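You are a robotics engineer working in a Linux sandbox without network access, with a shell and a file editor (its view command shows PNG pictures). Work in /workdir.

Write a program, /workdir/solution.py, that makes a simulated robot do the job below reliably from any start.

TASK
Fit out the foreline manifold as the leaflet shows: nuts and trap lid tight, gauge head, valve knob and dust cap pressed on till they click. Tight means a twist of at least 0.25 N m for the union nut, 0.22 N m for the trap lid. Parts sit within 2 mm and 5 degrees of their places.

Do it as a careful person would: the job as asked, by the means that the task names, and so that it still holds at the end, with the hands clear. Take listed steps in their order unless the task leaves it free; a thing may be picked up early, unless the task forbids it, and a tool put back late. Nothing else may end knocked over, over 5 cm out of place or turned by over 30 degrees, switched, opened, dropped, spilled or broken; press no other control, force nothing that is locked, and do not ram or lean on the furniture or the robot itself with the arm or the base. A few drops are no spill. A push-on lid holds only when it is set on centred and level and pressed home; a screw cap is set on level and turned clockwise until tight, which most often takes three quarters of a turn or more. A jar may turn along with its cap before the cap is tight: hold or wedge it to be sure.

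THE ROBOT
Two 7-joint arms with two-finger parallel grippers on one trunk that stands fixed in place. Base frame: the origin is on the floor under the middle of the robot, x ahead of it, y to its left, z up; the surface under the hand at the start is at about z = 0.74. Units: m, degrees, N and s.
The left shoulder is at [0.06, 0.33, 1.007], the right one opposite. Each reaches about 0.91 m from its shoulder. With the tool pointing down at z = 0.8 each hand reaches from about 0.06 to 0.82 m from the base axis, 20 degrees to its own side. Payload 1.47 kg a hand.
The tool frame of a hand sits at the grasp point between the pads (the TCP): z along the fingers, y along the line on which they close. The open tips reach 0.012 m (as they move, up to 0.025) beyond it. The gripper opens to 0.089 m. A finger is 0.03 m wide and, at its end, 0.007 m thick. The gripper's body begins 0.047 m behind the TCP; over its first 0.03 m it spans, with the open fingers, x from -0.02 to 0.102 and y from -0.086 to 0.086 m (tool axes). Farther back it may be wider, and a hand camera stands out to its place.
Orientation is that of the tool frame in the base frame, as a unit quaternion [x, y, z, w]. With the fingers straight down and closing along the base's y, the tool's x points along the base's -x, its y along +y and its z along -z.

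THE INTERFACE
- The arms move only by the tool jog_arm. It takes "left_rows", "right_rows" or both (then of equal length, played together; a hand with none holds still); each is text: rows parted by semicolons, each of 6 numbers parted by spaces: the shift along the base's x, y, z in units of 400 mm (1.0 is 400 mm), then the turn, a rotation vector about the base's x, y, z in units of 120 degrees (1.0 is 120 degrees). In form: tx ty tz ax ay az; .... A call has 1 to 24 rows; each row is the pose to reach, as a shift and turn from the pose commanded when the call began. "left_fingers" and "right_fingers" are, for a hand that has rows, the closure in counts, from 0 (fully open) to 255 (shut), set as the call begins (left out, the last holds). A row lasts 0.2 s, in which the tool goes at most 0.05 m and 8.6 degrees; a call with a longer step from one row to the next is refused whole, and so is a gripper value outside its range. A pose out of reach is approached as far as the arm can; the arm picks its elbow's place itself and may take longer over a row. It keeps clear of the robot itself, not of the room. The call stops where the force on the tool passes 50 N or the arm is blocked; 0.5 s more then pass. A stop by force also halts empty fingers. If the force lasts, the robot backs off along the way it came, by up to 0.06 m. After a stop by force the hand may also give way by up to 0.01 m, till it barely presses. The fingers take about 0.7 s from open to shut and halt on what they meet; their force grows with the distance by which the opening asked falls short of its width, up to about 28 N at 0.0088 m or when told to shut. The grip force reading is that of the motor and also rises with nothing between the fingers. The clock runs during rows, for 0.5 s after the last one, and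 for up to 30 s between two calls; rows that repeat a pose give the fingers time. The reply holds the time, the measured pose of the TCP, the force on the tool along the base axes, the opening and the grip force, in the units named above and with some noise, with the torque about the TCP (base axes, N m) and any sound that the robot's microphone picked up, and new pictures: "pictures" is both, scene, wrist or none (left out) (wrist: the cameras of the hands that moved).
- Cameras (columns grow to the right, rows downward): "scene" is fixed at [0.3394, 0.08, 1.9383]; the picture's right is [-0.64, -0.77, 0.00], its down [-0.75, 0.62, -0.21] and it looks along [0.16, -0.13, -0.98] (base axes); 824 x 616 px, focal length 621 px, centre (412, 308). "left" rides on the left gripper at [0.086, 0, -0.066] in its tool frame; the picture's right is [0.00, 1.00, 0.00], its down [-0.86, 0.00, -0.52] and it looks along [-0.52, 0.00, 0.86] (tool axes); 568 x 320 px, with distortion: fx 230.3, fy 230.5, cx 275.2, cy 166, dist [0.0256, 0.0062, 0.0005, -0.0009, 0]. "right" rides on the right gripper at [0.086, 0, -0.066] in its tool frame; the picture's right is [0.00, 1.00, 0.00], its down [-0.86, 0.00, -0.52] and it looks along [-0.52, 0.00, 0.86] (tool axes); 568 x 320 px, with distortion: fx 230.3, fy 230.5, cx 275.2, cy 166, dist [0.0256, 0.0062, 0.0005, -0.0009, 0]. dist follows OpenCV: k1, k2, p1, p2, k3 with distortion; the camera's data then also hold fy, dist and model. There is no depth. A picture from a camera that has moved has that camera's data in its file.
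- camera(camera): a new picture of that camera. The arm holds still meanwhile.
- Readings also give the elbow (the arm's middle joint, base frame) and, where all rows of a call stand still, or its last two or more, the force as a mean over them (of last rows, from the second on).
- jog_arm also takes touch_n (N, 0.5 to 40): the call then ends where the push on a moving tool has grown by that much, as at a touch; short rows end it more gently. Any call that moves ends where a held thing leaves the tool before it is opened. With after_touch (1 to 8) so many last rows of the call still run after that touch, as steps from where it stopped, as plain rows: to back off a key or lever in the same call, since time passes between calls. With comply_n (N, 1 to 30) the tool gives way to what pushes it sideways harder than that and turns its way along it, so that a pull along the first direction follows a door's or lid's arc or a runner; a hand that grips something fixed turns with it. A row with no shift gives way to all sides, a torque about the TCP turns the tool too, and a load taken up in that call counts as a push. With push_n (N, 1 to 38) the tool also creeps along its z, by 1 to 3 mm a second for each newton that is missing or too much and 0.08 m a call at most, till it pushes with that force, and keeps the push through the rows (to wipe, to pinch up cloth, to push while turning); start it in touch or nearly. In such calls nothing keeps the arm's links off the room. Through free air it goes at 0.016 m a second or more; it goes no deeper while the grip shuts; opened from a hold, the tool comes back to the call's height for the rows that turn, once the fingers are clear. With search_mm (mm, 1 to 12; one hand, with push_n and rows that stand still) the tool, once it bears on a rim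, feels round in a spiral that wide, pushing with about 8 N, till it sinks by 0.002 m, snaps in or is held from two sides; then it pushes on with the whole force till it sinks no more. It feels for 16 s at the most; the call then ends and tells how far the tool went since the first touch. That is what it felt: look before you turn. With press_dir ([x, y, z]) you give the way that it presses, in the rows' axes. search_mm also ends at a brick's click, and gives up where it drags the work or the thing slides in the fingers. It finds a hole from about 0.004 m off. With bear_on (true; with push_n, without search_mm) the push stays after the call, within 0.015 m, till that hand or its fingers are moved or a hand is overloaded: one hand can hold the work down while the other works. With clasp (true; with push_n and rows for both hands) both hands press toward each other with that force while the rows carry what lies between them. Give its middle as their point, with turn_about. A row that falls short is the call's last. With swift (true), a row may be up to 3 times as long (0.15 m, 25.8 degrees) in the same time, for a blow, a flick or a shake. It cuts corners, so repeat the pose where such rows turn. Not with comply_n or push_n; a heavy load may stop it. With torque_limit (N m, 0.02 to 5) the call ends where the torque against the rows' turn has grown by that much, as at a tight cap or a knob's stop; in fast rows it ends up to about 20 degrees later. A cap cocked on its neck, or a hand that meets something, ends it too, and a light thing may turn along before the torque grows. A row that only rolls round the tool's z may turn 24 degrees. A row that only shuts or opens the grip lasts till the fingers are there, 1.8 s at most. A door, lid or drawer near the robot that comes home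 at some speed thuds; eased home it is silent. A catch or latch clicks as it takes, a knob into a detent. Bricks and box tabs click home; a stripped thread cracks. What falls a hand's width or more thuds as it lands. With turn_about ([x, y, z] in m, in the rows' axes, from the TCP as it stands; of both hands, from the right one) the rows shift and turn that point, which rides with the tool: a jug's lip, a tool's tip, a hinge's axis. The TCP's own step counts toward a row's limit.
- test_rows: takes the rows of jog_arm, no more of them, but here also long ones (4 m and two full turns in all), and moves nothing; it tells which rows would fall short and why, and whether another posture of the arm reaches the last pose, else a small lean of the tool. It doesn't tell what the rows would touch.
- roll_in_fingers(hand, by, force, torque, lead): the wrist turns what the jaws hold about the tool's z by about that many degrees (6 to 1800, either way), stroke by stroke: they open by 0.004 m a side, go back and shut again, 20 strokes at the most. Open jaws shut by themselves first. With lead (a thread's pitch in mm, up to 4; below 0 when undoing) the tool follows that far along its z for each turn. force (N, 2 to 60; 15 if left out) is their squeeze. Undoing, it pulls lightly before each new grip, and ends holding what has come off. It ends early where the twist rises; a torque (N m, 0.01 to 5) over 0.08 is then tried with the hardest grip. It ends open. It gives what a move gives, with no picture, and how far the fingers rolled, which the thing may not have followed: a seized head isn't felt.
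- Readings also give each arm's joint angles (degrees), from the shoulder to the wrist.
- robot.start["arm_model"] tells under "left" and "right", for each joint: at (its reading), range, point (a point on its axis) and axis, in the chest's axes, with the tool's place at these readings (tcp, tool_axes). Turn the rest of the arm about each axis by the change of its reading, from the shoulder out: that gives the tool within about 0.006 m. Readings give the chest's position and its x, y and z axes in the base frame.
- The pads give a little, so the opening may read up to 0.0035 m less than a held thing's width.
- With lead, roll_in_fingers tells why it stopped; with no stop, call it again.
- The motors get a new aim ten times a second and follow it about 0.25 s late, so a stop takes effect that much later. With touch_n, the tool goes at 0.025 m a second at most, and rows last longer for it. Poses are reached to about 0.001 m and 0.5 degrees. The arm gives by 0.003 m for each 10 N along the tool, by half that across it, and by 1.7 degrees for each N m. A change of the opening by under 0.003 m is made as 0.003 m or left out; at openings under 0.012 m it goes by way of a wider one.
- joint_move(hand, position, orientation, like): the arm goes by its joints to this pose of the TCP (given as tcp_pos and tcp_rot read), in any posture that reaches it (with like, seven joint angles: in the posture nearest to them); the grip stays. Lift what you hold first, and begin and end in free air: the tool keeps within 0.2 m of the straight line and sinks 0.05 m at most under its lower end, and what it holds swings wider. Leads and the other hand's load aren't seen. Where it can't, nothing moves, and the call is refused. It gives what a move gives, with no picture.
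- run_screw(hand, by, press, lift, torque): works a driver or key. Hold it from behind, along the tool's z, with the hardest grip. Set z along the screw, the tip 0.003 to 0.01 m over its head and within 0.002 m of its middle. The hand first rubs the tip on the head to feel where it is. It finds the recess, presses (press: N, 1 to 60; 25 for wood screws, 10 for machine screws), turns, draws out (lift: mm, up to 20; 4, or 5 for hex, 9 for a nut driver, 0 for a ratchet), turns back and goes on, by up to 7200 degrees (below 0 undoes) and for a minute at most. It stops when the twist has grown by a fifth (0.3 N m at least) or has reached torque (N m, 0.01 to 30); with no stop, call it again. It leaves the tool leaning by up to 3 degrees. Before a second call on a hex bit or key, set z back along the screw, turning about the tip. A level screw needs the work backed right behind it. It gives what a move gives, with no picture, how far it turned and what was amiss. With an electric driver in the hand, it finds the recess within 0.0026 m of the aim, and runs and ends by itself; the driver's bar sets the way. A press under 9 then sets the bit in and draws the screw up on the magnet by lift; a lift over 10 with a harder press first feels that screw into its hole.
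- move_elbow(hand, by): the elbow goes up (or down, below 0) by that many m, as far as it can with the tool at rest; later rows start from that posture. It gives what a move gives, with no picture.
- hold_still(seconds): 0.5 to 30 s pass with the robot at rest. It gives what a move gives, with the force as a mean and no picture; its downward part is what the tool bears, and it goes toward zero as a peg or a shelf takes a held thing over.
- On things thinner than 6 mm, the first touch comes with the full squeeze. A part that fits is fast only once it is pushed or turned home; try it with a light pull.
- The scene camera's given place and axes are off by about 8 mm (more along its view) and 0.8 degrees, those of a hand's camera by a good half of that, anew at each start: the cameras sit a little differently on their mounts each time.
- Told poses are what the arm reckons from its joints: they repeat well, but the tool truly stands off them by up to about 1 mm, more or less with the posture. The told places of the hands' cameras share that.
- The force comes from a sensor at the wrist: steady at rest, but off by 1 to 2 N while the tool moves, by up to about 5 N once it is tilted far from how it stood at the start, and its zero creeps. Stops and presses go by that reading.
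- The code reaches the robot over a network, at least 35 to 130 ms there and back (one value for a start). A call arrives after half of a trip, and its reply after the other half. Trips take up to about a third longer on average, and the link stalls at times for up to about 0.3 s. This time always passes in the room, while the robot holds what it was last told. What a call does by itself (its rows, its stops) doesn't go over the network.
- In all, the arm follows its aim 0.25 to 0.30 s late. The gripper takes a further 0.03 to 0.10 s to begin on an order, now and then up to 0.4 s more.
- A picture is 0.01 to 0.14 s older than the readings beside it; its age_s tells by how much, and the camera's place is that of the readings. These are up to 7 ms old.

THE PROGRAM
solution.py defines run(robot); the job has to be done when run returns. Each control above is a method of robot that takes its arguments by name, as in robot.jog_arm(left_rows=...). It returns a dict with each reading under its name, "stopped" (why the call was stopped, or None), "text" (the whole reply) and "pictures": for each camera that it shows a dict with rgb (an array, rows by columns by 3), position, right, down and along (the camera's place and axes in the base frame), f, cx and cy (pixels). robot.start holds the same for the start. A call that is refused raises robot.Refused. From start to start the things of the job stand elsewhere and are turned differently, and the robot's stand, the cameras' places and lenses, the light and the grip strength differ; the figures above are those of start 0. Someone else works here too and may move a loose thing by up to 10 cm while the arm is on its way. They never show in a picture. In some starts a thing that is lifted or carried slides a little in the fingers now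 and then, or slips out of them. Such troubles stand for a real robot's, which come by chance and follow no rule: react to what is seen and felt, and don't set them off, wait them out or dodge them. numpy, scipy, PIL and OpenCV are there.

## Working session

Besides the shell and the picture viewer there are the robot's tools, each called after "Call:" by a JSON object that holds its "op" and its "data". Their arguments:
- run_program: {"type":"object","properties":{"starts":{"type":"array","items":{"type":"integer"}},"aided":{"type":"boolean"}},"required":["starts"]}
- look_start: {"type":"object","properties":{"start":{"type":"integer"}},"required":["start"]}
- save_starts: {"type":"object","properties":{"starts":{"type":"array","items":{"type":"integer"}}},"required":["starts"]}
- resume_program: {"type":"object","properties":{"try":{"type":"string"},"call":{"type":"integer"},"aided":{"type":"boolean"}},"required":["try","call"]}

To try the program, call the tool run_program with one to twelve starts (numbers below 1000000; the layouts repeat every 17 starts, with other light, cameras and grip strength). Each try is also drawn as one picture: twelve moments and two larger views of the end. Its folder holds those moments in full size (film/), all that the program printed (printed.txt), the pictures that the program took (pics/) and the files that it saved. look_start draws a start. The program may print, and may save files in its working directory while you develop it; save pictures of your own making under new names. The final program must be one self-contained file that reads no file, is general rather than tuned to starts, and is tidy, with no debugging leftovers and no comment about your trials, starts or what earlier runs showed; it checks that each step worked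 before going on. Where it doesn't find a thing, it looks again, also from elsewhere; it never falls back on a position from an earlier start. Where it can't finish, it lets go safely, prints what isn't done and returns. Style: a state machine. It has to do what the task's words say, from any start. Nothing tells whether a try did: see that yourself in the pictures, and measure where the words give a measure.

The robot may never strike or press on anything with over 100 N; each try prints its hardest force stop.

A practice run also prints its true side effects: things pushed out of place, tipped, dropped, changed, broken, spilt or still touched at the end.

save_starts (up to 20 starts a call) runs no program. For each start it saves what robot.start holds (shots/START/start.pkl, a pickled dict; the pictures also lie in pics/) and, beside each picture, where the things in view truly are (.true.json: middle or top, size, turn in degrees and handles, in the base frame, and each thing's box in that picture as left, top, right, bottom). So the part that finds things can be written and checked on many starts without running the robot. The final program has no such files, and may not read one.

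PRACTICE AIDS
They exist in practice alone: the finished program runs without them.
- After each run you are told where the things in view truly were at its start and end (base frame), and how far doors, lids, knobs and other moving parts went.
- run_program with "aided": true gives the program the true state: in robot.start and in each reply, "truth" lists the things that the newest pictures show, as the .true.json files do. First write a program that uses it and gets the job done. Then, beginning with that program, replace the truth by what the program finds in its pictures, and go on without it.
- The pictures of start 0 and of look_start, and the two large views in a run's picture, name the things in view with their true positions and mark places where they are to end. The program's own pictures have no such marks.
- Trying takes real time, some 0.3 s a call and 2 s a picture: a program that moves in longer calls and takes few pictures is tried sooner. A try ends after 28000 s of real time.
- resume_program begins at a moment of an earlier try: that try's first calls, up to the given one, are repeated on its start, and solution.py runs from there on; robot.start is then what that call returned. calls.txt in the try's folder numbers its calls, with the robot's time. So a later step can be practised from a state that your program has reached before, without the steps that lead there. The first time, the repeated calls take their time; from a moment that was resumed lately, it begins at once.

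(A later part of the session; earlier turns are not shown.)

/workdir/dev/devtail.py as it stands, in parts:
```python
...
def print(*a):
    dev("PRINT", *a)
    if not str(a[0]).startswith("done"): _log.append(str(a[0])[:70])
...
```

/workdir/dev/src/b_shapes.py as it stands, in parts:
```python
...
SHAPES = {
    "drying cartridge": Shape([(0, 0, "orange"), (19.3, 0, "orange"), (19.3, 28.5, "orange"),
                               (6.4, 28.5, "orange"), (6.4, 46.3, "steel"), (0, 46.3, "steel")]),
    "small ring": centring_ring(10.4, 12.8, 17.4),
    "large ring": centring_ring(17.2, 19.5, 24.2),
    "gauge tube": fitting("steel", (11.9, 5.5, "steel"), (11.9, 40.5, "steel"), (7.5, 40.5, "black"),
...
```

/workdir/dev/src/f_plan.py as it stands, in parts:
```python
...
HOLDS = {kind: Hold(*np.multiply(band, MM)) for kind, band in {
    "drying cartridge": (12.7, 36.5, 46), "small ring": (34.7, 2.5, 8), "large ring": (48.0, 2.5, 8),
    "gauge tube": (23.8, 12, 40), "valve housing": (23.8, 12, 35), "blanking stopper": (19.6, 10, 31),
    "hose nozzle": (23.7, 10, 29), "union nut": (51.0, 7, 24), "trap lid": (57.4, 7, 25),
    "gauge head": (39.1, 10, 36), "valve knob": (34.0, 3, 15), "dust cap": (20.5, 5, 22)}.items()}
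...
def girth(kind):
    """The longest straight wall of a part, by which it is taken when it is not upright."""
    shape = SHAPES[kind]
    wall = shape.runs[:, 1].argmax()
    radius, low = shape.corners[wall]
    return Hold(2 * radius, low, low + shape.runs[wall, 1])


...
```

```bash
cd /workdir/dev; sed -n 331,650p src/g_job.py; cat devtail.py build.py
```

```text
        dev("CHOSE", self.task, self.grip.arm.side, self.grip.body.base.round(4), "yaw %.0f tilt %.0f clr %.1f cost %.1f" % (self.grip.pose.yaw, self.grip.pose.tilt, self.grip.clearance * 1e3, self.grip.cost), "relay" * self.relay, "early" * bool(early))  #dev
        return self.approach

    def search(self):
        """Looks for a missing part: first with the scene camera, then from lookouts over the bench."""
        if self.lookouts is None:
            self.survey(self.scene(), self.manifold.origin, 0.66)
            spots = [self.manifold.at(x, y, 0.19) for x in (-0.16, 0.05) for y in np.linspace(-0.4, 0.4, 5)]
            self.lookouts = sorted(spots, key=lambda spot: apart(spot, self.manifold.origin if self.lost_at is None
                                                                 else self.lost_at))
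        elif self.lookouts:
            spot = self.lookouts.pop(0)
            self.use(min(self.arms, key=lambda arm: apart(arm.shoulder, spot) + (not arm.calibrated)))
            twist = (20, -70, 70, 130, -130)[self.task.setbacks % 5]
            travel(self.arm, self.within_reach(self.arm, spot, twist), self.terrain(), 0.085)
            self.survey(self.arm.look(), spot, 0.22)
        else:
            self.lookouts = None
            raise Trouble(f"the {self.task.kind} is not to be seen")
        return self.choose

    def approach(self):
        """Looks at the part from just above it, since it may have been moved."""
        grip, arm = self.grip, self.grip.arm
        self.use(arm)
        travel(arm, grip.above, self.terrain(), grip.opening)
        seen = self.survey(arm.look(), grip.body.base, 0.13)
        self.lost_at = grip.body.base
        for sighting in seen:
            if sighting.body.kind == self.task.kind and apart(sighting.body.base, grip.body.base) < 0.02:
                again = grips(arm, sighting.body, self.terrain(sighting.body), [grip.pose.tilt], [grip.pose.yaw])
                dev("AGAIN", ((sighting.body.base - grip.body.base) * 1e3).round(1), again and again[0].clearance)  #dev
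                if again and again[0].clearance > 0.6 * min(grip.clearance, 0.01):
                    self.grip = again[0]
                    return self.take
        self.spurned.append((arm, grip.pose))
        raise Trouble(f"the {self.task.kind} is not as it was seen")

    # ------------------------------------------------------------ states: taking and carrying

    def take(self):
        """Feels the bench beside the part, grips it at a known height and measures how it is held."""
        grip, arm, hold = self.grip, self.arm, HOLDS[self.task.kind]
        if abs(arm.opening - grip.opening) > 3 * MM:
            arm.set_fingers(grip.opening)
        drop, level = tip_drop(arm.opening, grip.pose.tilt), BENCH
        arm.go(grip.above)
        self.spurned.append((arm, grip.pose))
        if arm.feel_down(grip.pose.at_height(BENCH + drop)):
            level = arm.position[2] - drop
            if level > BENCH + 2.2 * MM:
                raise Trouble(f"a finger met something over the {self.task.kind}")
        dev("LEVEL", round(level, 4), arm.read("wrist_force"), (arm.position - grip.pose.position).round(4))  #dev
        arm.go(grip.pose.shifted(UP * (level - BENCH)), 0.015)
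        arm.set_fingers(0.0)
        if abs(arm.opening - hold.width) > 2.5 * MM:
            arm.set_fingers(grip.opening)
            raise Trouble(f"the fingers shut to {arm.opening:.4f} m on the {self.task.kind}")
        across, sideways = (np.append(heading(grip.pose.yaw + turn), 0) for turn in (0, 90))
        base = np.append(grip.body.base[:2], level)
        base -= sideways * ((base - arm.position) @ sideways)
        freedoms = np.array([[*across * 2 * MM, 0, 0, 0], [*sideways * 0.5 * MM, 0, 0, 0]])
        view = arm.look()
        body, quality = fit_edges(view, Body(self.task.kind, base), freedoms, 2 * MM)
        dev("HELD", self.task.kind, "w %.4f" % arm.opening, "x %.2f y %.2f" % ((body.base - base) @ across * 1e3, (body.base - base) @ sideways * 1e3), round(quality, 2))  #dev
        arm.take_up(Body(body.kind, base + across * ((body.base - base) @ across) * (quality > 0.25)))
        self.as_taken = self.in_fingers(view)
        self.loose = [s for s in self.loose if s.body is not grip.body]
        self.spurned.pop()
        self.lookouts = None
        return self.set_down if self.relay else self.carry

    def in_fingers(self, view):
        """Where the held part's bottom and top show in the picture, with the quality of the fit."""
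        x, y, z = self.arm.axes.T
        freedoms = np.array([[*x * 2 * MM, 0, 0, 0], [*y * MM, 0, 0, 0], [*z * 0.5 * MM, 0, 0, 0],
                             [0, 0, 0, *y * 0.03]])
        body, quality = fit_edges(view, self.arm.held, freedoms, 3 * MM)
        return view.project(np.array([body.base, body.base + body.axis * body.shape.height])), quality

    def slid(self, view):
        """Whether the part sits otherwise in the fingers than when it was taken."""
        (before, clear), (now, quality) = self.as_taken, self.in_fingers(view)
        shift = np.abs(now - before)[:, 1].max() * view.pixel_size(self.arm.held.middle)
        dev("SLID", (now - before).round(2).tolist(), "shift %.2f q %.2f %.2f" % (shift * 1e3, clear, quality))  #dev
        return shift > 0.6 * MM or quality < 0.65 * clear

    def over_port(self, height, offset=(0.0, 0.0), yaw=None):
        """The pose that holds the part's bottom at this height over its port's rim."""
        arm = self.arm
        offset = np.add(offset, self.stems.get(self.task.port, 0.0))
        pose = Pose(arm.rims[self.task.port] + [*offset, height], arm.pose.yaw if yaw is None else yaw)
        return pose.shifted(-pose.axes @ arm.load.base)

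    def carry(self):
        arm, rim = self.arm, self.arm.rims[self.task.port]
        clear = self.stack_top(self.task.port) - rim[2] + 0.016
        travel(arm, self.over_port(clear, yaw=self.port_yaw(rim)), self.terrain())
        if self.slid(arm.look()):
            raise Trouble(f"the {self.task.kind} has slid in the fingers")
        return self.seat

    def free_spot(self):
        """A grip for setting the held part down where a hand that serves its port can take it upright."""
        arm, kind, area = self.arm, self.arm.load.kind, self.work_area()
        terrain, tilt = self.terrain(finished=True), self.grip.pose.tilt
        spots = disc_grid(self.manifold.origin, 0.5, 0.015)
        spots = spots[(spots[:, :2] @ area[:, :2].T + area[:, 2]).max(1) < -0.025]
        local = (spots - self.manifold.origin) @ level_axes(self.manifold.angle)
        room = np.hypot(np.maximum(np.abs(local[:, 0]) - 0.05, 0), np.maximum(np.abs(local[:, 1]) - 0.22, 0))
        for sighting in self.loose:
            room = np.minimum(room, np.linalg.norm((spots - sighting.body.middle)[:, :2], axis=1) - sighting.body.spread)
        costs = (0.5 / np.minimum(room, 0.085).clip(1e-3) + 6 * np.linalg.norm(spots - arm.position, axis=1)
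                 + 20 * (local[:, 0] > 0.02))
        takers = [other for other in self.arms if self.task.port in other.rims]
        for least in (9 * MM, 3 * MM):
            for spot in spots[np.argsort(costs)][:(room > SHAPES[kind].radius + 0.012).sum()]:
                body = Body(kind, spot)
                flat = Pose(spot + UP * 0.1, 0.0)
                if not any(0.2 < other.stretch(flat) < other.STRETCH - 0.02 for other in takers):
                    continue
                giving = [grip for grip in grips(arm, body, self.terrain(), [tilt]) if grip.clearance > least]
                if giving and any(grip.clearance > least for other in takers
                                  for grip in grips(other, body, terrain, [0])):
                    return giving[0]
        raise Trouble(f"there is no room to set the {kind} down")

    def set_down(self):
        """Sets the held part on the bench, to be taken afresh."""
        arm = self.arm
        for _ in range(4):
            grip = self.free_spot()
            pose = Pose(grip.body.base, grip.pose.yaw, grip.pose.tilt)
            pose = pose.shifted(-pose.axes @ arm.load.base)
            travel(arm, pose.shifted(UP * 0.062), self.terrain())
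            self.survey(arm.look(), grip.body.base, 0.11, [arm.held])
            if self.terrain().clearance(pose.carry(skin_of(grip.opening, arm.load))) > 2 * MM:
                break
        touched = arm.feel_down(pose, 4 * MM)
        dev("DOWN", touched, arm.held.base.round(4))  #dev
        if not touched or arm.held.base[2] > BENCH + 0.012:
            arm.go(pose.shifted(UP * 0.062))
            raise Trouble("the bench is not free there")
        body = Body(arm.load.kind, np.append(arm.held.base[:2], BENCH))
        arm.let_go(grip.opening)
        self.loose.append(Sighting(body, 1.0, 0.7, 1.0, MM))
        arm.go(pose.shifted(UP * 0.062), 0.02)
        return self.choose

    # ------------------------------------------------------------ states: fitting a part

    def depth(self):
        return float(self.arm.held.base[2] - self.arm.rims[self.task.port][2])

    def lower(self, offset):
        """Lowers the part, aiming afresh on the way, until it rests; returns the height of its bottom."""
        arm, way = self.arm, FITS[self.task.kind]
        above = way.entry + 2.5 * MM
        marks = np.linspace(self.depth(), above, int(abs(self.depth() - above) / 0.02) + 3)[1:]
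        for height in marks:
            if arm.slide(self.over_port(height, offset), 4 * MM, touch_n=4):
                return self.depth()
        if way.entry - way.seat > 8 * MM:
            if (arm.slide(self.over_port(way.entry - 3 * MM, offset), MM, touch_n=3)
                    or arm.slide(self.over_port(way.seat + 2 * MM, offset), 2.5 * MM, touch_n=4)):
                return self.depth()
        arm.slide(self.over_port(way.seat - 4 * MM, offset), MM, touch_n=3.5)
        return self.depth()

    def seat(self):
        """Sets the part on; where it meets the rim instead, tries a little to the side."""
        arm, task, way = self.arm, self.task, FITS[self.task.kind]
        arm.sounds.clear()
        rings = [np.zeros((1, 3)), circle(0.8 * MM, 4), circle(1.5 * MM, 6)]
        for offset in np.concatenate(rings)[:, :2]:
            calm = arm.read("wrist_force")
            depth = self.lower(offset)
            if way.snug or way.clicks:
                over = arm.position[2] - depth
                depth = arm.push(self.over_port(way.home - MM, offset), 18, calm, 2 * MM) - over
            dev("SEAT", task.kind, (offset * 1e3).round(1), "depth %.1f" % (depth * 1e3), (arm.read("wrist_force") - calm).round(1), ((arm.held.base - arm.rims[task.port])[:2] * 1e3).round(2))  #dev
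            if depth < (way.entry - 3 * MM if way.snug or way.clicks else way.seat + 1.5 * MM):
                break
            arm.go(self.over_port(max(depth, way.entry) + 3 * MM, offset), 5 * MM)
        else:
            raise Trouble(f"the {task} does not go on")
        task.body = Body(task.kind, arm.held.base)
        arm.let_go(HOLDS[task.kind].width + 0.011)
        return self.screw if way.torque else self.press if way.clicks or way.snug else self.check

    def twist_felt(self, zero):
        return float(self.arm.read("wrist_torque")[2] - zero)

    def screw(self):
        """Turns the nut or lid down stroke by stroke, and then by small steps to well over its torque."""
        arm, task, way, hold = self.arm, self.task, FITS[self.task.kind], HOLDS[self.task.kind]
        rim, turned = arm.rims[task.port], 0.0
        while turned < 2200:
            arm.set_fingers(hold.width + 0.011)
            arm.roll(150 - arm.wrist_angle)
            height = max(way.seat - turned / 360 * PITCH, way.home) + hold.low + tip_reach(hold.width)
            arm.go(Pose(rim + UP * height, arm.pose.yaw))
            zero = self.twist_felt(0.0)
            arm.set_fingers(0.0)
            if abs(arm.opening - hold.width) > 2.5 * MM:
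                raise Trouble(f"the {task} is not square in the fingers")
            start = arm.wrist_angle
            while arm.wrist_angle > -140:
                free = (way.seat - way.home) / PITCH * 360 - 100 - (turned + start - arm.wrist_angle)
                pace = 10.0 if free > 10 else 2.0
                angle = min(arm.wrist_angle + 150, 16 * pace, max(free, 32))
                stopped = arm.roll(-angle, pace, angle / 360 * PITCH, torque_limit=0.15)
                dev("TURN", round(turned + start - arm.wrist_angle), arm.read("wrist_torque"), arm.read("wrist_force"), bool(stopped))  #dev
                if stopped and self.tighten(zero):
                    dev("TIGHT", round(turned + start - arm.wrist_angle))  #dev
                    arm.set_fingers(hold.width + 0.011)
                    task.body = Body(task.kind, rim + UP * way.home)
                    return self.check
            turned += start - arm.wrist_angle
        raise Trouble(f"the {task} does not come tight")

    def tighten(self, zero):
        arm, torque, twists = self.arm, FITS[self.task.kind].torque, []
        while len(twists) < 12 and arm.wrist_angle > -168:
            arm.roll(-2.0, 1.1)
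            twists.append(self.twist_felt(zero))
            dev("NUDGE", round(arm.wrist_angle, 1), round(twists[-1], 2), arm.read("wrist_force"))  #dev
            if twists[-1] > 1.45 * torque:
                return True
            if len(twists) >= 5 and max(twists[-3:]) < 0.08:
                break
        return len(twists) >= 4 and min(twists[-4:]) > 1.15 * torque

    def press(self):
        """Presses the part home with the shut finger tips, harder and harder until it clicks."""
        arm, task, way = self.arm, self.task, FITS[self.task.kind]
        top = task.body.base + UP * task.body.shape.height
        touch = Pose(top + UP * tip_reach(0.0), arm.pose.yaw)
        arm.go(touch.shifted(UP * 0.008), 0.015)
        arm.set_fingers(0.0)
        calm = arm.read("wrist_force")
        if not arm.feel_down(touch):
            raise Trouble(f"the {task} is not under the fingers")
        over = arm.rims[task.port][2] + task.body.shape.height + tip_reach(0.0)
        depth = arm.push(touch.at_height(over + way.home - 4 * MM), 41, calm, enough=lambda force: force > 15 and (
            arm.sounds or way.snug and arm.position[2] < over + way.home + 0.5 * MM)) - over
        dev("PRESSED", task.kind, "depth %.1f" % (depth * 1e3), arm.sounds)  #dev
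        arm.go(touch.shifted(UP * 0.012), 0.01)
        if not arm.sounds and depth > way.home + 1.2 * MM:
            print(f"the {task} does not go home")
        task.body = Body(task.kind, np.append(task.body.base[:2], arm.rims[task.port][2] + way.home))
        return self.check

    def check(self):
        """Looks at the part on its port."""
        arm, task = self.arm, self.task
        rim = arm.rims[task.port]
        pose = Pose(np.append(rim[:2], self.stack_top(task.port) + 0.04), arm.pose.yaw)
        arm.go(pose, 0.02)
        arm.set_fingers(0.07)
        expected = Body(task.kind, rim + UP * FITS[task.kind].home)
        others = [b for b in self.built() if b is not task.body and b.base[2] + b.shape.height > expected.base[2]]
        freedoms = np.concatenate([LEVEL * MM, [[0, 0, 0.5 * MM, 0, 0, 0]], np.roll(LEVEL, 3, 1) * 0.04])
        view = arm.look()
        body, quality = fit_edges(view, expected, freedoms, 2 * MM, others)
        if task.kind == "union nut":
            kind = next(other.kind for other in self.tasks if other.port == task.port and other.step == 4)
            stem, clear = fit_edges(view, Body(kind, rim + UP * FITS[kind].home), LEVEL * MM, 2 * MM, [body])
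            self.stems[task.port] = (stem.base - rim)[:2].clip(-1.3 * MM, 1.3 * MM) * (clear > 0.3)
            dev("STEM", kind, ((stem.base - rim) * 1e3).round(2), round(clear, 2))  #dev
        dev("CHECK", task.kind, ((body.middle - expected.middle) * 1e3).round(2), "lean %.1f q %.2f" % (body.lean, quality))  #dev
        task.done = True
        print(f"done: {task}")
        return self.choose

    # ------------------------------------------------------------ setbacks and the end

    def after(self, trouble):
        """Counts a setback and picks the state that makes it good."""
        counted = self.task or self.tasks[0]
        counted.setbacks += 1
        if counted.setbacks > SETBACKS:
            return None
        if self.task is None:
            return self.calibrate if self.manifold else self.find_work
        if isinstance(trouble, Dropped):
            self.lost_at, self.arm.load = self.arm.held.base, None
        return self.recover

    def recover(self):
        if self.arm.load:
            return self.set_down
        if self.task.body and not self.task.done:
            return None
        return self.choose

    def finish(self):
        for arm in self.arms:
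            try:
                if self.manifold:
                    arm.let_go(min(arm.opening + 0.012, 0.088))
                    self.park(arm)
            except (Trouble, self.robot.Refused) as trouble:
                print(f"the {arm.side} hand stays where it is: {trouble}")
        for task in self.open_tasks:
            print(f"not done: {task}")
        if not self.open_tasks:
            print("the manifold is fitted out")


def run(robot):
    Job(robot).run()


import builtins, pickle, time, traceback
_log = []; _state = {"t": 0.0, "n": 0}
np.set_printoptions(precision=4, suppress=True, linewidth=250, legacy="1.25")
def dev(*a):
    with open("log.txt", "a") as f: builtins.print("%4d %6.1f" % (_state["n"], _state["t"]), *a, file=f)
def print(*a):
    dev("PRINT", *a)
    if not str(a[0]).startswith("done"): _log.append(str(a[0])[:70])
class Proxy:
    def __init__(s, r): s.r = r; s.start = r.start; s.Refused = r.Refused
    def __getattr__(s, name):
        def call(**k):
            q = getattr(s.r, name)(**k); _state["n"] += 1; _state["t"] = q.get("t", _state["t"])
            h = "left" if "left_rows" in k else "right" if "right_rows" in k else k.get("hand")
            extra = [l for l in q["text"].split("\n") if not l.startswith(("left_", "right_", "chest", "t:", "left joints", "right joints", "truth", "taken"))]
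            with open("calls.log", "a") as f:
                builtins.print(_state["n"], _state["t"], name, {a: (b.count(";") + 1 if a.endswith("rows") else b) for a, b in k.items()},
                    *([q[h + "_" + n] for n in ("tcp_pos", "tcp_rot", "wrist_force", "wrist_torque", "grip_width", "joint angles", "elbow")] if h else []), extra or "", file=f)
            if q.get("truth"):
                with open("truth.log", "a") as f: builtins.print(_state["n"], [(t["name"], t["centre"], t.get("tilt")) for t in (q["truth"]["things"] if isinstance(q["truth"], dict) else q["truth"])], file=f)
            if any("heard" in l or "out of reach" in l for l in extra): dev("TEXT", extra)
            return q
        return call
import io, base64, zlib
class _P(pickle.Pickler):
    def persistent_id(s, o):
        if isinstance(o, Proxy): return "ROBOT"
        if isinstance(o, View): return "NONE"
        if isinstance(o, dict) and "rgb" in o: return "NONE"
        if isinstance(o, type) and o.__module__ == Job.__module__: return o.__name__
def checkpoint(job):
    with open("ckpt_%d.pkl" % _state["n"], "wb") as f: _P(f).dump(job)
def restore(data, robot):
    class U(pickle.Unpickler):
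        def persistent_load(s, k): return robot if k == "ROBOT" else None if k == "NONE" else globals()[k]
    return U(io.BytesIO(zlib.decompress(base64.b64decode(data)))).load()
def run(robot):
    robot = Proxy(robot); first = None; t0 = time.time()
    if RESUME:
        job = restore(RESUME[1], robot); _state["n"] = RESUME[0]; first = job.choose
        for k, v in RESUME[2].items(): job.__dict__.setdefault(k, v)
    else: job = Job(robot)
    try: job.run(first)
    except Exception: dev(traceback.format_exc()); _log.append(traceback.format_exc()[-300:])
    dev("REAL", time.time() - t0)
    builtins.print("done %d; " % sum(t.done for t in job.tasks), " | ".join([l for l in _log if not l.startswith("not done")][-5:]))
import glob,os,sys,base64,zlib
d=os.path.dirname(os.path.abspath(__file__))
s=''.join(open(f).read() for f in sorted(glob.glob(d+'/src/*.py')))
if len(sys.argv)>1:
    s+=open(d+'/devtail.py').read()
    r=None
    if len(sys.argv)>3: r=(int(sys.argv[3]),base64.b64encode(zlib.compress(open(f'{d}/../runs/{sys.argv[2]}/ckpt_{sys.argv[3]}.pkl','rb').read())).decode(),eval(sys.argv[4]) if len(sys.argv)>4 else {})
    s+='RESUME = %r\n'%(r,)
else: s=''.join(l for l in s.splitlines(True) if not l.rstrip().endswith('#dev')).replace('def run(self, first=None):','def run(self):')
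compile(s,'solution.py','exec'); open(d+'/../solution.py','w').write(s); print(s.count('\n'),'lines')
```

```bash
cd /workdir/dev; cat lib.py; cat mkexp.py; cat e9.py; ls; ls ../runs
```

```text
import glob,os,pickle,json,sys,time
dev=checkpoint=lambda *a:None
_d=os.path.dirname(os.path.abspath(__file__))
for _f in sorted(glob.glob(_d+'/src/*.py')): exec(compile(open(_f).read(),_f,'exec'))
from PIL import Image, ImageDraw
np.set_printoptions(precision=4,suppress=True,linewidth=200)
def overlay(view,bodies,centre=None,half=45,scale=4,others=(),text=''):
    c=view.project(bodies[0].middle if centre is None else centre); x0,y0=int(c[0]-half),int(c[1]-half)
    im=Image.fromarray(view.rgb.astype(np.uint8)).crop((x0,y0,x0+2*half,y0+2*half)).resize((int(2*half*scale),)*2,Image.BICUBIC); D=ImageDraw.Draw(im)
    for b in bodies:
        p,_=b.edges(view.eye,2.5*view.pixel_size(b.middle)); p=p[view.sees(p,[o for o in list(others)+list(bodies) if o is not b])]
        for u,v in (view.project(p)-[x0,y0]+0.5)*scale: D.rectangle([u-0.5,v-0.5,u+0.5,v+0.5],fill=(255,0,255))
    D.text((2,2),text,fill=(255,255,0)); return im
def sheet(ims,cols,out='/tmp/a.png',size=None):
    if size: ims=[i.resize((size,size)) for i in ims]
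    w,h=ims[0].size; W=Image.new('RGB',(w*cols,h*((len(ims)+cols-1)//cols)))
    for i,im in enumerate(ims): W.paste(im,(i%cols*w,i//cols*h))
    W.save(out)
def logview(l,h='right',c=None):
    q=l[1]; return View(l[2][h],c,finger_blocks(np.array(q[h+'_tcp_pos']),Rotation.from_quat(q[h+'_tcp_rot']).as_matrix(),q[h+'_grip_width'],0.0015))
NAMES={'small centring ring':'small ring','large centring ring':'large ring'}
def truth_bodies(things):
    return [Body(NAMES.get(t['name'],t['name']),np.array(list(t['centre'][:2])+[0.74])) for t in things if NAMES.get(t['name'],t['name']) in SHAPES]
def shot(s,cam):
    d=pickle.load(open(f'{_d}/../shots/{s}/start.pkl','rb')); th=json.load(open(f'{_d}/../shots/{s}/pics/000_{cam}.true.json'))['things']
    return d,th

def arm_blocks(q,h):
    p=np.array(q[h+'_tcp_pos']); A=Rotation.from_quat(q[h+'_tcp_rot']).as_matrix(); sh=np.array([0.06,0.33 if h=='left' else -0.33,1.007]); el=np.array(q[h+'_elbow']); w=p-0.26*A[:,2]
    return [box_between(sh-UP*0.2,sh,0.075),box_between(sh,el,0.085),box_between(el,w,0.11),Block(p,A,(-0.06,-0.095,-0.3),(0.125,0.095,0.02))]
def shotview(s,cam,C=None):
    d,th=shot(s,cam); c=None if C is None else C[s,cam][0]
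    if cam=='scene': scr=arm_blocks(d,'left')+arm_blocks(d,'right')
    else: scr=finger_blocks(np.array(d[cam+'_tcp_pos']),Rotation.from_quat(d[cam+'_tcp_rot']).as_matrix(),d[cam+'_grip_width'],0.0015)+arm_blocks(d,'left' if cam=='right' else 'right')
    return View(d['pictures'][cam],c,scr),truth_bodies(th)
def layout(k):
    m=Manifold(*pickle.load(open(_d+'/man.pkl','rb'))[k%17]); l=Leaflet(*pickle.load(open(_d+'/leaf.pkl','rb'))[k%17])
    def zone(p):
        q=(p-m.origin)@level_axes(m.angle); return (q[...,0]>-0.3)&(q[...,0]<0.33)&(np.abs(q[...,1])<0.55)
    return m,l,zone,m.blocks()+l.blocks()+[box_round(m.socket(p)) for p in PORTS]

def runpics(run):
    """call number -> picture file, for camera calls"""
    calls=[int(l.split()[0]) for l in open(f'{_d}/../runs/{run}/calls.log') if l.split()[2]=='camera' or "'pictures'" in l]
    fs=[f for f in sorted(glob.glob(f'{_d}/../runs/{run}/pics/*.png'),key=lambda f:int(os.path.basename(f).split('_')[0])) if not os.path.basename(f).startswith('000_')]
    return dict(zip(calls,fs[-len(calls):] if len(fs)>len(calls) else fs))
def runview(run,call,c=None,screens=()):
    f=runpics(run)[call]; p=json.load(open(f[:-4]+'.json')); p['rgb']=np.array(Image.open(f).convert('RGB')); return View(p,c,screens)
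import re
def runpose(run,call,h):
    """last reading of a hand at or before a call: position, axes, opening"""
    out=None
    for l in open(f'{_d}/../runs/{run}/calls.log'):
        if int(l.split()[0])>call: break
        if h+'_rows' in l:
            m=re.search(r'\} (\[.*?\]) (\[.*?\]) (\[.*?\]) (\[.*?\]) ([0-9.]+)',l)
            out=np.array(eval(m[1])),Rotation.from_quat(eval(m[2])).as_matrix(),float(m[5])
    return out
import ast,io
def loadckpt(run,n=None):
    ns=sorted(int(f.split('_')[-1][:-4]) for f in glob.glob(f'{_d}/../runs/{run}/ckpt_*.pkl')); n=ns[-1] if n is None else max([k for k in ns if k<=n] or ns[:1])
    class U(pickle.Unpickler):
        def persistent_load(s,k): return None if k in('ROBOT','NONE') else globals()[k]
        def find_class(s,m,name): return globals()[name] if name in globals() and isinstance(globals()[name],type) else super().find_class(m,name)
    return U(open(f'{_d}/../runs/{run}/ckpt_{n}.pkl','rb')).load()
def table(run):
    return {int(l.split(' ',1)[0]):ast.literal_eval(l.split(' ',1)[1]) for l in open(f'{_d}/../runs/{run}/truth.log')}
def calls(run):
    C={}
    for l in open(f'{_d}/../runs/{run}/calls.log'):
        m=re.search(r'\} (\[.*?\]) (\[.*?\]) (\[.*?\]) (\[.*?\]) ([0-9.]+)',l)
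        if m: C[int(l.split()[0])]=('left' if "'left" in l else 'right',np.array(eval(m[1])),Rotation.from_quat(eval(m[2])).as_matrix(),float(m[5]))
    return C
def armview(run,n,job,C,P=None):
    h,p,A,w=C[n]; arm=[a for a in job.arms if a.side==h][0]; f=(P or runpics(run))[n]
    q=json.load(open(f[:-4]+'.json')); q['rgb']=np.array(Image.open(f).convert('RGB'))
    q['position']=p+A@CAMERA
    return View(q,arm.correction,finger_blocks(p,A,w,1.2*MM))
import glob,sys,pickle,base64,zlib,os,numpy as np
s=''.join(open(f).read() for f in sorted(glob.glob('src/*.py')))+open('devtail.py').read()+open(sys.argv[1]).read(); CK={}
for run in sys.argv[2:]:
    st=run.split('start')[1]; d=pickle.load(open(f'../shots/{st}/start.pkl','rb'))
    n=min(int(f.split('_')[-1][:-4]) for f in glob.glob(f'../runs/{run}/ckpt_*.pkl'))
    CK[tuple(float(v) for v in np.round(d['pictures']['scene']['position'],3))]=base64.b64encode(zlib.compress(open(f'../runs/{run}/ckpt_{n}.pkl','rb').read())).decode()
s+='CK=%r\n'%CK; compile(s,'s','exec'); open('../solution.py','w').write(s)
NAMES={'small centring ring':'small ring','large centring ring':'large ring'}
def things(q):
    t=q["truth"]; return t["things"] if isinstance(t,dict) else t
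def run(robot):
    robot=Proxy(robot); key=tuple(np.round(robot.start["pictures"]["scene"]["position"],3))
    job=restore(CK[key],robot); R=dict(robot.start)
    for a in job.arms: a.readings=R
    job.arm=None
    for a in job.arms: job.park(a)
    R.update(robot.camera(camera="scene")); rng=np.random.default_rng(1); bad=set(); n=0; drops=0
    extra=[s for s in job.loose if s.body.kind in("trap lid","dust cap")]
    def update():
        th=things(R); L=[]
        for t in th:
            k=NAMES.get(t["name"],t["name"])
            if k in SHAPES and t["centre"][2]>0.7: L.append((Sighting(Body(k,np.append(t["centre"][:2],BENCH)),1,1,1,MM),t["tilt"],t["centre"]))
        job.loose=[l[0] for l in L]+extra; return L
    while _state["t"]<1100:
        L=update(); opts=[]
        for s,tilt,c in [L[i] for i in rng.permutation(len(L))]:
            if "ring" in s.body.kind or 5<tilt<175 or c[2]>0.775 or (tilt>90 and s.body.kind not in("union nut","gauge head","valve knob")): continue
            g=[g for a in ([job.arm] if job.arm and n%24 else job.arms) for g in grips(a,s.body,job.terrain(s.body),[0]) if g.clearance>6*MM]
            if g: opts=g; break
        if not opts: n=0; continue
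        g=opts[0]; arm=g.arm; kind=g.body.kind; job.use(arm)
        try:
            travel(arm,g.above,job.terrain(),g.opening)
            near=[l for l in update() if apart(l[0].body.base,g.body.base)<0.002]
            if not near: dev("MOVED",kind); continue
            for rep in range(4):
                n+=1; soft=n%2; arm.go(g.pose,0.02); arm.set_fingers(HOLDS[kind].width-3.5*MM if soft else 0.0)
                w=arm.opening; f=float(arm.read("grasp_force")); p0=np.array(min(update(),key=lambda l:apart(l[2],g.pose.position))[2]); t0=_state["t"]
                top=g.pose.shifted(UP*0.09); side=top.shifted(np.append(-0.1*heading(arm.aim(top.position)),0)); why=None
                for i,pose in enumerate((top,side,top,g.pose.shifted(UP*0.012))):
                    why=arm.slide(pose)
                    if why: break
                if why:
                    at=arm.position; t1=_state["t"]; arm.rest(2.5); th=[t for t in things(R) if NAMES.get(t["name"],t["name"])==kind]
                    t=min(th,key=lambda t:apart(t["centre"],at)); drops+=1
                    dev("DROP",n,"soft" if soft else "hard",kind,"f %.0f leg %d dt %.1f h %.0f"%(f,i,t1-t0,(at[2]-g.pose.position[2])*1e3),"moved %.0f"%(apart(t["centre"],at)*1e3),((np.array(t["centre"])-at)@arm.axes*1e3).round(0)[:2],"z",t["centre"][2],"tilt",tilt,"->",t["tilt"],arm.sounds,why[20:60]); arm.sounds.clear()
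                    arm.set_fingers(g.opening); break
                p1=np.array(min(update(),key=lambda l:apart(l[2],g.pose.position))[2]); d=(p1-p0-(arm.position-g.pose.position))@arm.axes*1e3
                dev("CYCLE",n,"soft" if soft else "hard",kind,"f %.0f w %.4f"%(f,w),d.round(0),"SLIDE"*int(d[2]>1.8))
                arm.slide(g.pose.shifted(UP*max(d[2],0)*MM),4*MM); arm.set_fingers(g.opening)
            arm.go(g.above)
        except Trouble as e: dev("TROUBLE",e); arm.set_fingers(g.opening)
    builtins.print(n,"cycles",drops,"drops")
T8.pkl
build.py
c8.npy
c8b.npy
cal1.py
corr.pkl
devtail.py
drops.py
e1.py
e2.py
e3.py
e4.py
e5.py
e8.py
e9.py
extra.pkl
fitshape.py
geo.py
leaf.pkl
lib.py
lm.py
man.pkl
mkdata.py
mkexp.py
mklooks.py
mkpairs.py
mont.py
pp.py
prof.py
recal.py
rect.py
slides.py
src
src_v1
t1.py
t10.py
t11.py
t12.py
t13.py
t14.py
t15.py
t2.py
t3.py
t4.py
t5.py
t6.py
t7.py
t8.py
t9.py
xlib.py
002_start8
003_start8
004_start8
005_start8
006_start8
007_start8
010_start1
010_start14
010_start17
010_start3
011_start0
011_start2
011_start8
012_start8
013_start8
014_start10
014_start2
014_start8
015_start8
016_start0
016_start1
016_start10
016_start14
016_start2
016_start3
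016_start4
016_start9
017_start0
017_start1
017_start10
017_start4
```

View /workdir/start0/pics/000_scene.png

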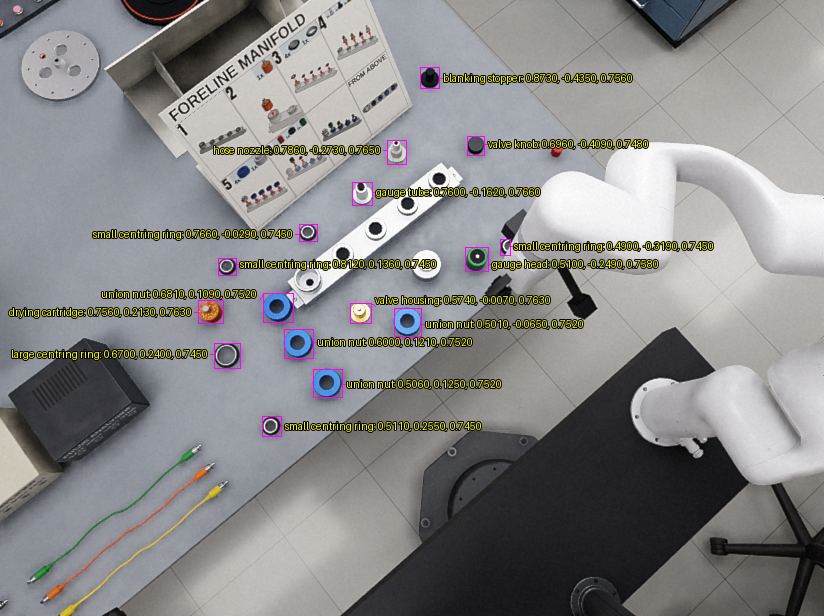

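```bash
cd /workdir/dev; cat recal.py; cat t14.py; cat t15.py; grep -E "CAL|PORT|RIM" ../runs/016_start3/log.txt | cut -c1-260; python -c "
from lib import *
for k,s in SHAPES.items(): print(k,s.rests, girth(k) if k in HOLDS else '')"
```

```text
from lib import *
def recal(run,job,C,P,verbose=False):
    L=open(f'../runs/{run}/log.txt').read().split('\n'); start=0
    for l in L:
        if ' CAL2 ' not in l: continue
        end=int(l.split()[0]); side=l.split()[3]; arm=[a for a in job.arms if a.side==side][0]
        ns=[n for n in P if start<n<=end and n in C and C[n][0]==side and side in P[n]]; start=end
        views=[armview(run,n,job,C,P) for n in ns]
        level=np.mean([rim[2]-job.manifold.socket(p).shape.height-DECK for p,rim in arm.rims.items()])
        felt=Manifold(np.append(job.manifold.origin[:2],level),job.manifold.angle)
        for it in range(2):
            marks=[m for v in views for m in bore_marks(v,felt,2.5*MM)]
            arm.correction,felt,miss=adjust(marks,felt,(0.004,0.006),(0.005,0.005,0.0001,0.5))
            for v in views: v.correct(arm.correction)
        if verbose:
            print(run,side,len(marks),'miss %.2f'%miss,arm.correction.round(4),felt.origin)
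            for p in arm.rims:
                so=felt.socket(p); near=[v for v,n in zip(views,ns) if apart(C[n][1],so.base)<0.01]
                print('   ',p,[(((b.base-so.base)[:2]*1e3).round(2).tolist(),round(q,2)) for b,q in (fit_edges(v,so,LEVEL*2*MM,2*MM) for v in near)])
if __name__=='__main__':
    import collections; rows=[]
    for run in sys.argv[1:]:
        T,C,P,job=table(run),calls(run),runpics(run),loadckpt(run); recal(run,job,C,P,run[-1] in '1')
        for l in open(f'../runs/{run}/log.txt'):
            if ' AGAIN ' in l: na=int(l.split()[0])
            if ' LEVEL ' in l: level=float(l.split()[3])
            if ' HELD ' in l:
                n=int(l.split()[0]); kind=l.split(' HELD ')[1].split(' w ')[0]; h,p,A,w=C[n]; r=[]
                if A[2,2]>-0.998: continue
                for k in (na,n):
                    c=[t for t in T.get(k,[]) if NAMES.get(t[0],t[0])==kind and apart(t[1],p)<0.012 and t[2]<5]
                    if not c: break
                    true=np.append(c[0][1][:2],level); b,q=fit_edges(armview(run,k,job,C,P),Body(kind,true),LEVEL*2*MM,2.5*MM)
                    r+=[*((b.base-true)@A[:,:2]*1e3),q]
                if len(r)==6: rows.append((run[9:]+h[0],kind,np.array(r+[(b.base-p)@A[:,1]*1e3]),A[:2,:2],(true-p)@A[:,1]*1e3))
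    pickle.dump(rows,open('/tmp/rows.pkl','wb'))
from lib import *
def mk(d):
    v=View.__new__(View); v.__dict__.update(d); v.rgb=v.rgb.astype(np.float32); v.screens=[Block(**s) for s in d['screens']]; return v
def setup(o):
    v=mk(o['view']); m=Manifold(**o['man']); l=Leaflet(**o['leaf'])
    def zone(p):
        q=(p-m.origin)@level_axes(m.angle); return (np.abs(q[...,0]-0.01)<0.34)&(np.abs(q[...,1])<0.56)
    B=Bench(v,zone,m.blocks()+l.blocks()+[box_round(Body(*b)) for b in o['built']])
    pl=disc_grid(o['tcp']*[1,1,0]+UP*BENCH,0.13 if o['state']=='approach' else 0.22,4*MM); pl=pl[zone(pl)&v.inside(v.project(pl))]
    return v,B,pl
if __name__=='__main__':
    D=pickle.load(open('/tmp/looks.pkl','rb'))[int(sys.argv[1])::2]; rows=[]; t0=time.time()
    for i,o in enumerate(D):
        v,B,pl=setup(o); odd=B.odd_places(pl)
        for kind in USUAL_MATCH:
            cands=[(t[1]*[1,1,0]+UP*BENCH,'true') for t in o['true'] if t[0]==kind and t[2]<5 and np.linalg.norm(pl-t[1]*[1,1,0]-UP*BENCH,axis=1).min()<0.004]
            if len(odd):
                c=B.match_upright(kind,odd)[0]; left=np.flatnonzero(c>0.1); k=0
                while len(left) and k<3:
                    b=odd[left[c[left].argmax()]]; left=left[np.linalg.norm(odd[left]-b,axis=1)>0.025]; k+=1; near=disc_grid(b,3*MM,MM); cands.append((near[B.match_upright(kind,near)[0].argmax()],'guess'))
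            for p,how in cands:
                b,e=fit_edges(v,Body(kind,p),LEVEL*2*MM,4*MM); c,sh=B.match_upright(kind,b.base[None]); near=min(o['true'],key=lambda t:apart(t[1],b.base),default=None)
                d=apart(near[1],b.base) if near else 9
                rows.append((o['run'][9:],o['n'],kind,how,c[0]/USUAL_MATCH[kind],e,sh[0],v.pixel_size(p)*1e3,near[0] if d<0.035 else None,d,b.base))
    pickle.dump(rows,open(f'/tmp/st{sys.argv[1]}.pkl','wb')); print(len(rows),time.time()-t0)
from lib import *
R=pickle.load(open('/tmp/st0.pkl','rb'))+pickle.load(open('/tmp/st1.pkl','rb'))
ex=pickle.load(open('extra.pkl','rb')); 
im=Image.new('RGB',(1200,900),'white'); D=ImageDraw.Draw(im)
for i,kind in enumerate(USUAL_MATCH):
    x0,y0=i%4*300+20,i//4*300+285; D.text((x0+5,y0-280),kind,fill=0); D.rectangle([x0,y0-270,x0+270,y0],outline=0)
    for k in (0.2,0.4,0.6,0.8): D.line([x0,y0-k/0.9*270,x0+270,y0-k/0.9*270],fill=(220,220,220))
    for k in (0.25,0.5,0.75,1): D.line([x0+k/1.2*270,y0,x0+k/1.2*270,y0-270],fill=(220,220,220))
    for r in R:
        if r[2]!=kind or r[6]<0.5: continue
        near,d=r[8],r[9]
        if near is None or near!=kind:
            e={k[1] if isinstance(k[1],str) else k[0]:v for k,v in ex.items() if int(r[0])%17 in k}
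            for k,p in e.items():
                if p is not None and apart(p,r[10])<min(d,0.035): near,d=k,apart(p,r[10])
        good=near==kind and d<0.005
        if good and r[3]=='guess' and kind not in('trap lid','dust cap'): continue
        col=(0,150,0) if good else (255,160,0) if near==kind else (120,120,255) if near else (255,0,0)
        x,y=x0+max(r[4],0)/1.2*270,y0-r[5]/0.9*270; s=2 if r[7]<0.85 else 1; D.ellipse([x-s,y-s,x+s,y+s],fill=col)
im.save('/tmp/a.png')
   9   26.8 CAL1 right 11 0.15762832333301446 [ 0.0011 -0.001  -0.0019  0.002   0.0032  0.0015] Manifold(origin=array([ 0.6257, -0.0305,  0.74  ]), angle=-0.12047138338464415)
  11   29.4 PORT vent [-0.53 -1.23  0.  ] 0.41
  13   32.9 PORT vent [-0.23  1.7   0.  ] 0.44
  16   37.1 RIM vent [ 0.6253 -0.0303  0.7903] [0.3 0.7 0.6]
  19   40.5 PORT spare [-0.27  1.66  0.  ] 0.45
  21   44.0 PORT spare [-0.63 -1.5   0.  ] 0.43
  24   48.3 RIM spare [ 0.6251 -0.1105  0.7904] [0.  0.7 1. ]
  27   53.3 PORT pump [-0.47 -1.5   0.  ] 0.46
  29   56.6 PORT pump [0.36 1.7  0.  ] 0.43
  32   60.9 RIM pump [ 0.6253 -0.1904  0.7902] [-0.3  0.4  0.5]
  32   60.9 CAL2 right 27 0.20914964537180936 [-0.0004  0.0012 -0.0037  0.008   0.0093  0.0072] Manifold(origin=array([ 0.6257, -0.0304,  0.7408]), angle=-0.29082841022258304) {'vent': [-0.39, 0.12, 0.0], 'spare': [-0.23, -0.03, 0.1], 'pump': [0.41, -0.01, -0.
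  41   83.3 CAL1 left 10 0.1528335920168331 [ 0.0026  0.0006 -0.0029 -0.0002  0.0074  0.0038] Manifold(origin=array([ 0.6244, -0.0312,  0.7398]), angle=0.1505990764529324)
  44   87.5 PORT trap [0.27 1.1  0.  ] 0.48
  46   90.9 PORT trap [ 0.45 -0.86  0.  ] 0.51
  49   95.3 RIM trap [0.6243 0.1309 0.8089] [ 0.1 -0.6  0.9]
  52   98.6 PORT gauge [0.85 0.08 0.  ] 0.53
  54  102.0 PORT gauge [0.23 0.47 0.  ] 0.57
  57  106.0 RIM gauge [0.6247 0.049  0.7908] [-0.2 -0.2  1. ]
  60  109.3 PORT vent [0.02 0.47 0.  ] 0.52
  62  112.7 PORT vent [0.86 0.07 0.  ] 0.55
  65  116.6 RIM vent [ 0.6248 -0.031   0.7911] [-0.6 -0.4  0.9]
  65  116.6 CAL2 left 20 0.22811975430359155 [ 0.0031  0.0007 -0.0046 -0.0021  0.0053  0.0013] Manifold(origin=array([ 0.6246, -0.0311,  0.741 ]), angle=0.11527163262011367) {'trap': [0.05, -0.06, 18.48], 'gauge': [0.28, 0.1, 0.36], 'vent': [0.23, 0.09, 0.66]}
drying cartridge [90, 126, 180] Hold(width=np.float64(0.0386), low=np.float64(0.0), high=np.float64(0.0285))
small ring [180] Hold(width=np.float64(0.0256), low=np.float64(0.0), high=np.float64(0.002680922137642275))
large ring [180] Hold(width=np.float64(0.039), low=np.float64(0.0), high=np.float64(0.002680922137642275))
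gauge tube [103, 180] Hold(width=np.float64(0.0238), low=np.float64(0.0055), high=np.float64(0.0405))
valve housing [105] Hold(width=np.float64(0.0238), low=np.float64(0.0055), high=np.float64(0.035500000000000004))
blanking stopper [111, 180] Hold(width=np.float64(0.019600000000000003), low=np.float64(0.0055), high=np.float64(0.031))
hose nozzle [106, 180] Hold(width=np.float64(0.0238), low=np.float64(0.0055), high=np.float64(0.028999999999999998))
union nut [90, 180] Hold(width=np.float64(0.0518), low=np.float64(0.0), high=np.float64(0.024))
trap lid [90, 129, 180] Hold(width=np.float64(0.057600000000000005), low=np.float64(0.0), high=np.float64(0.025500000000000002))
gauge head [90, 180] Hold(width=np.float64(0.039200000000000006), low=np.float64(0.0), high=np.float64(0.036000000000000004))
valve knob [90, 180] Hold(width=np.float64(0.034), low=np.float64(0.0), high=np.float64(0.015))
dust cap [90, 180] Hold(width=np.float64(0.0206), low=np.float64(0.0), high=np.float64(0.022600000000000002))
port [90, 180] 
trap [90, 180] 
```

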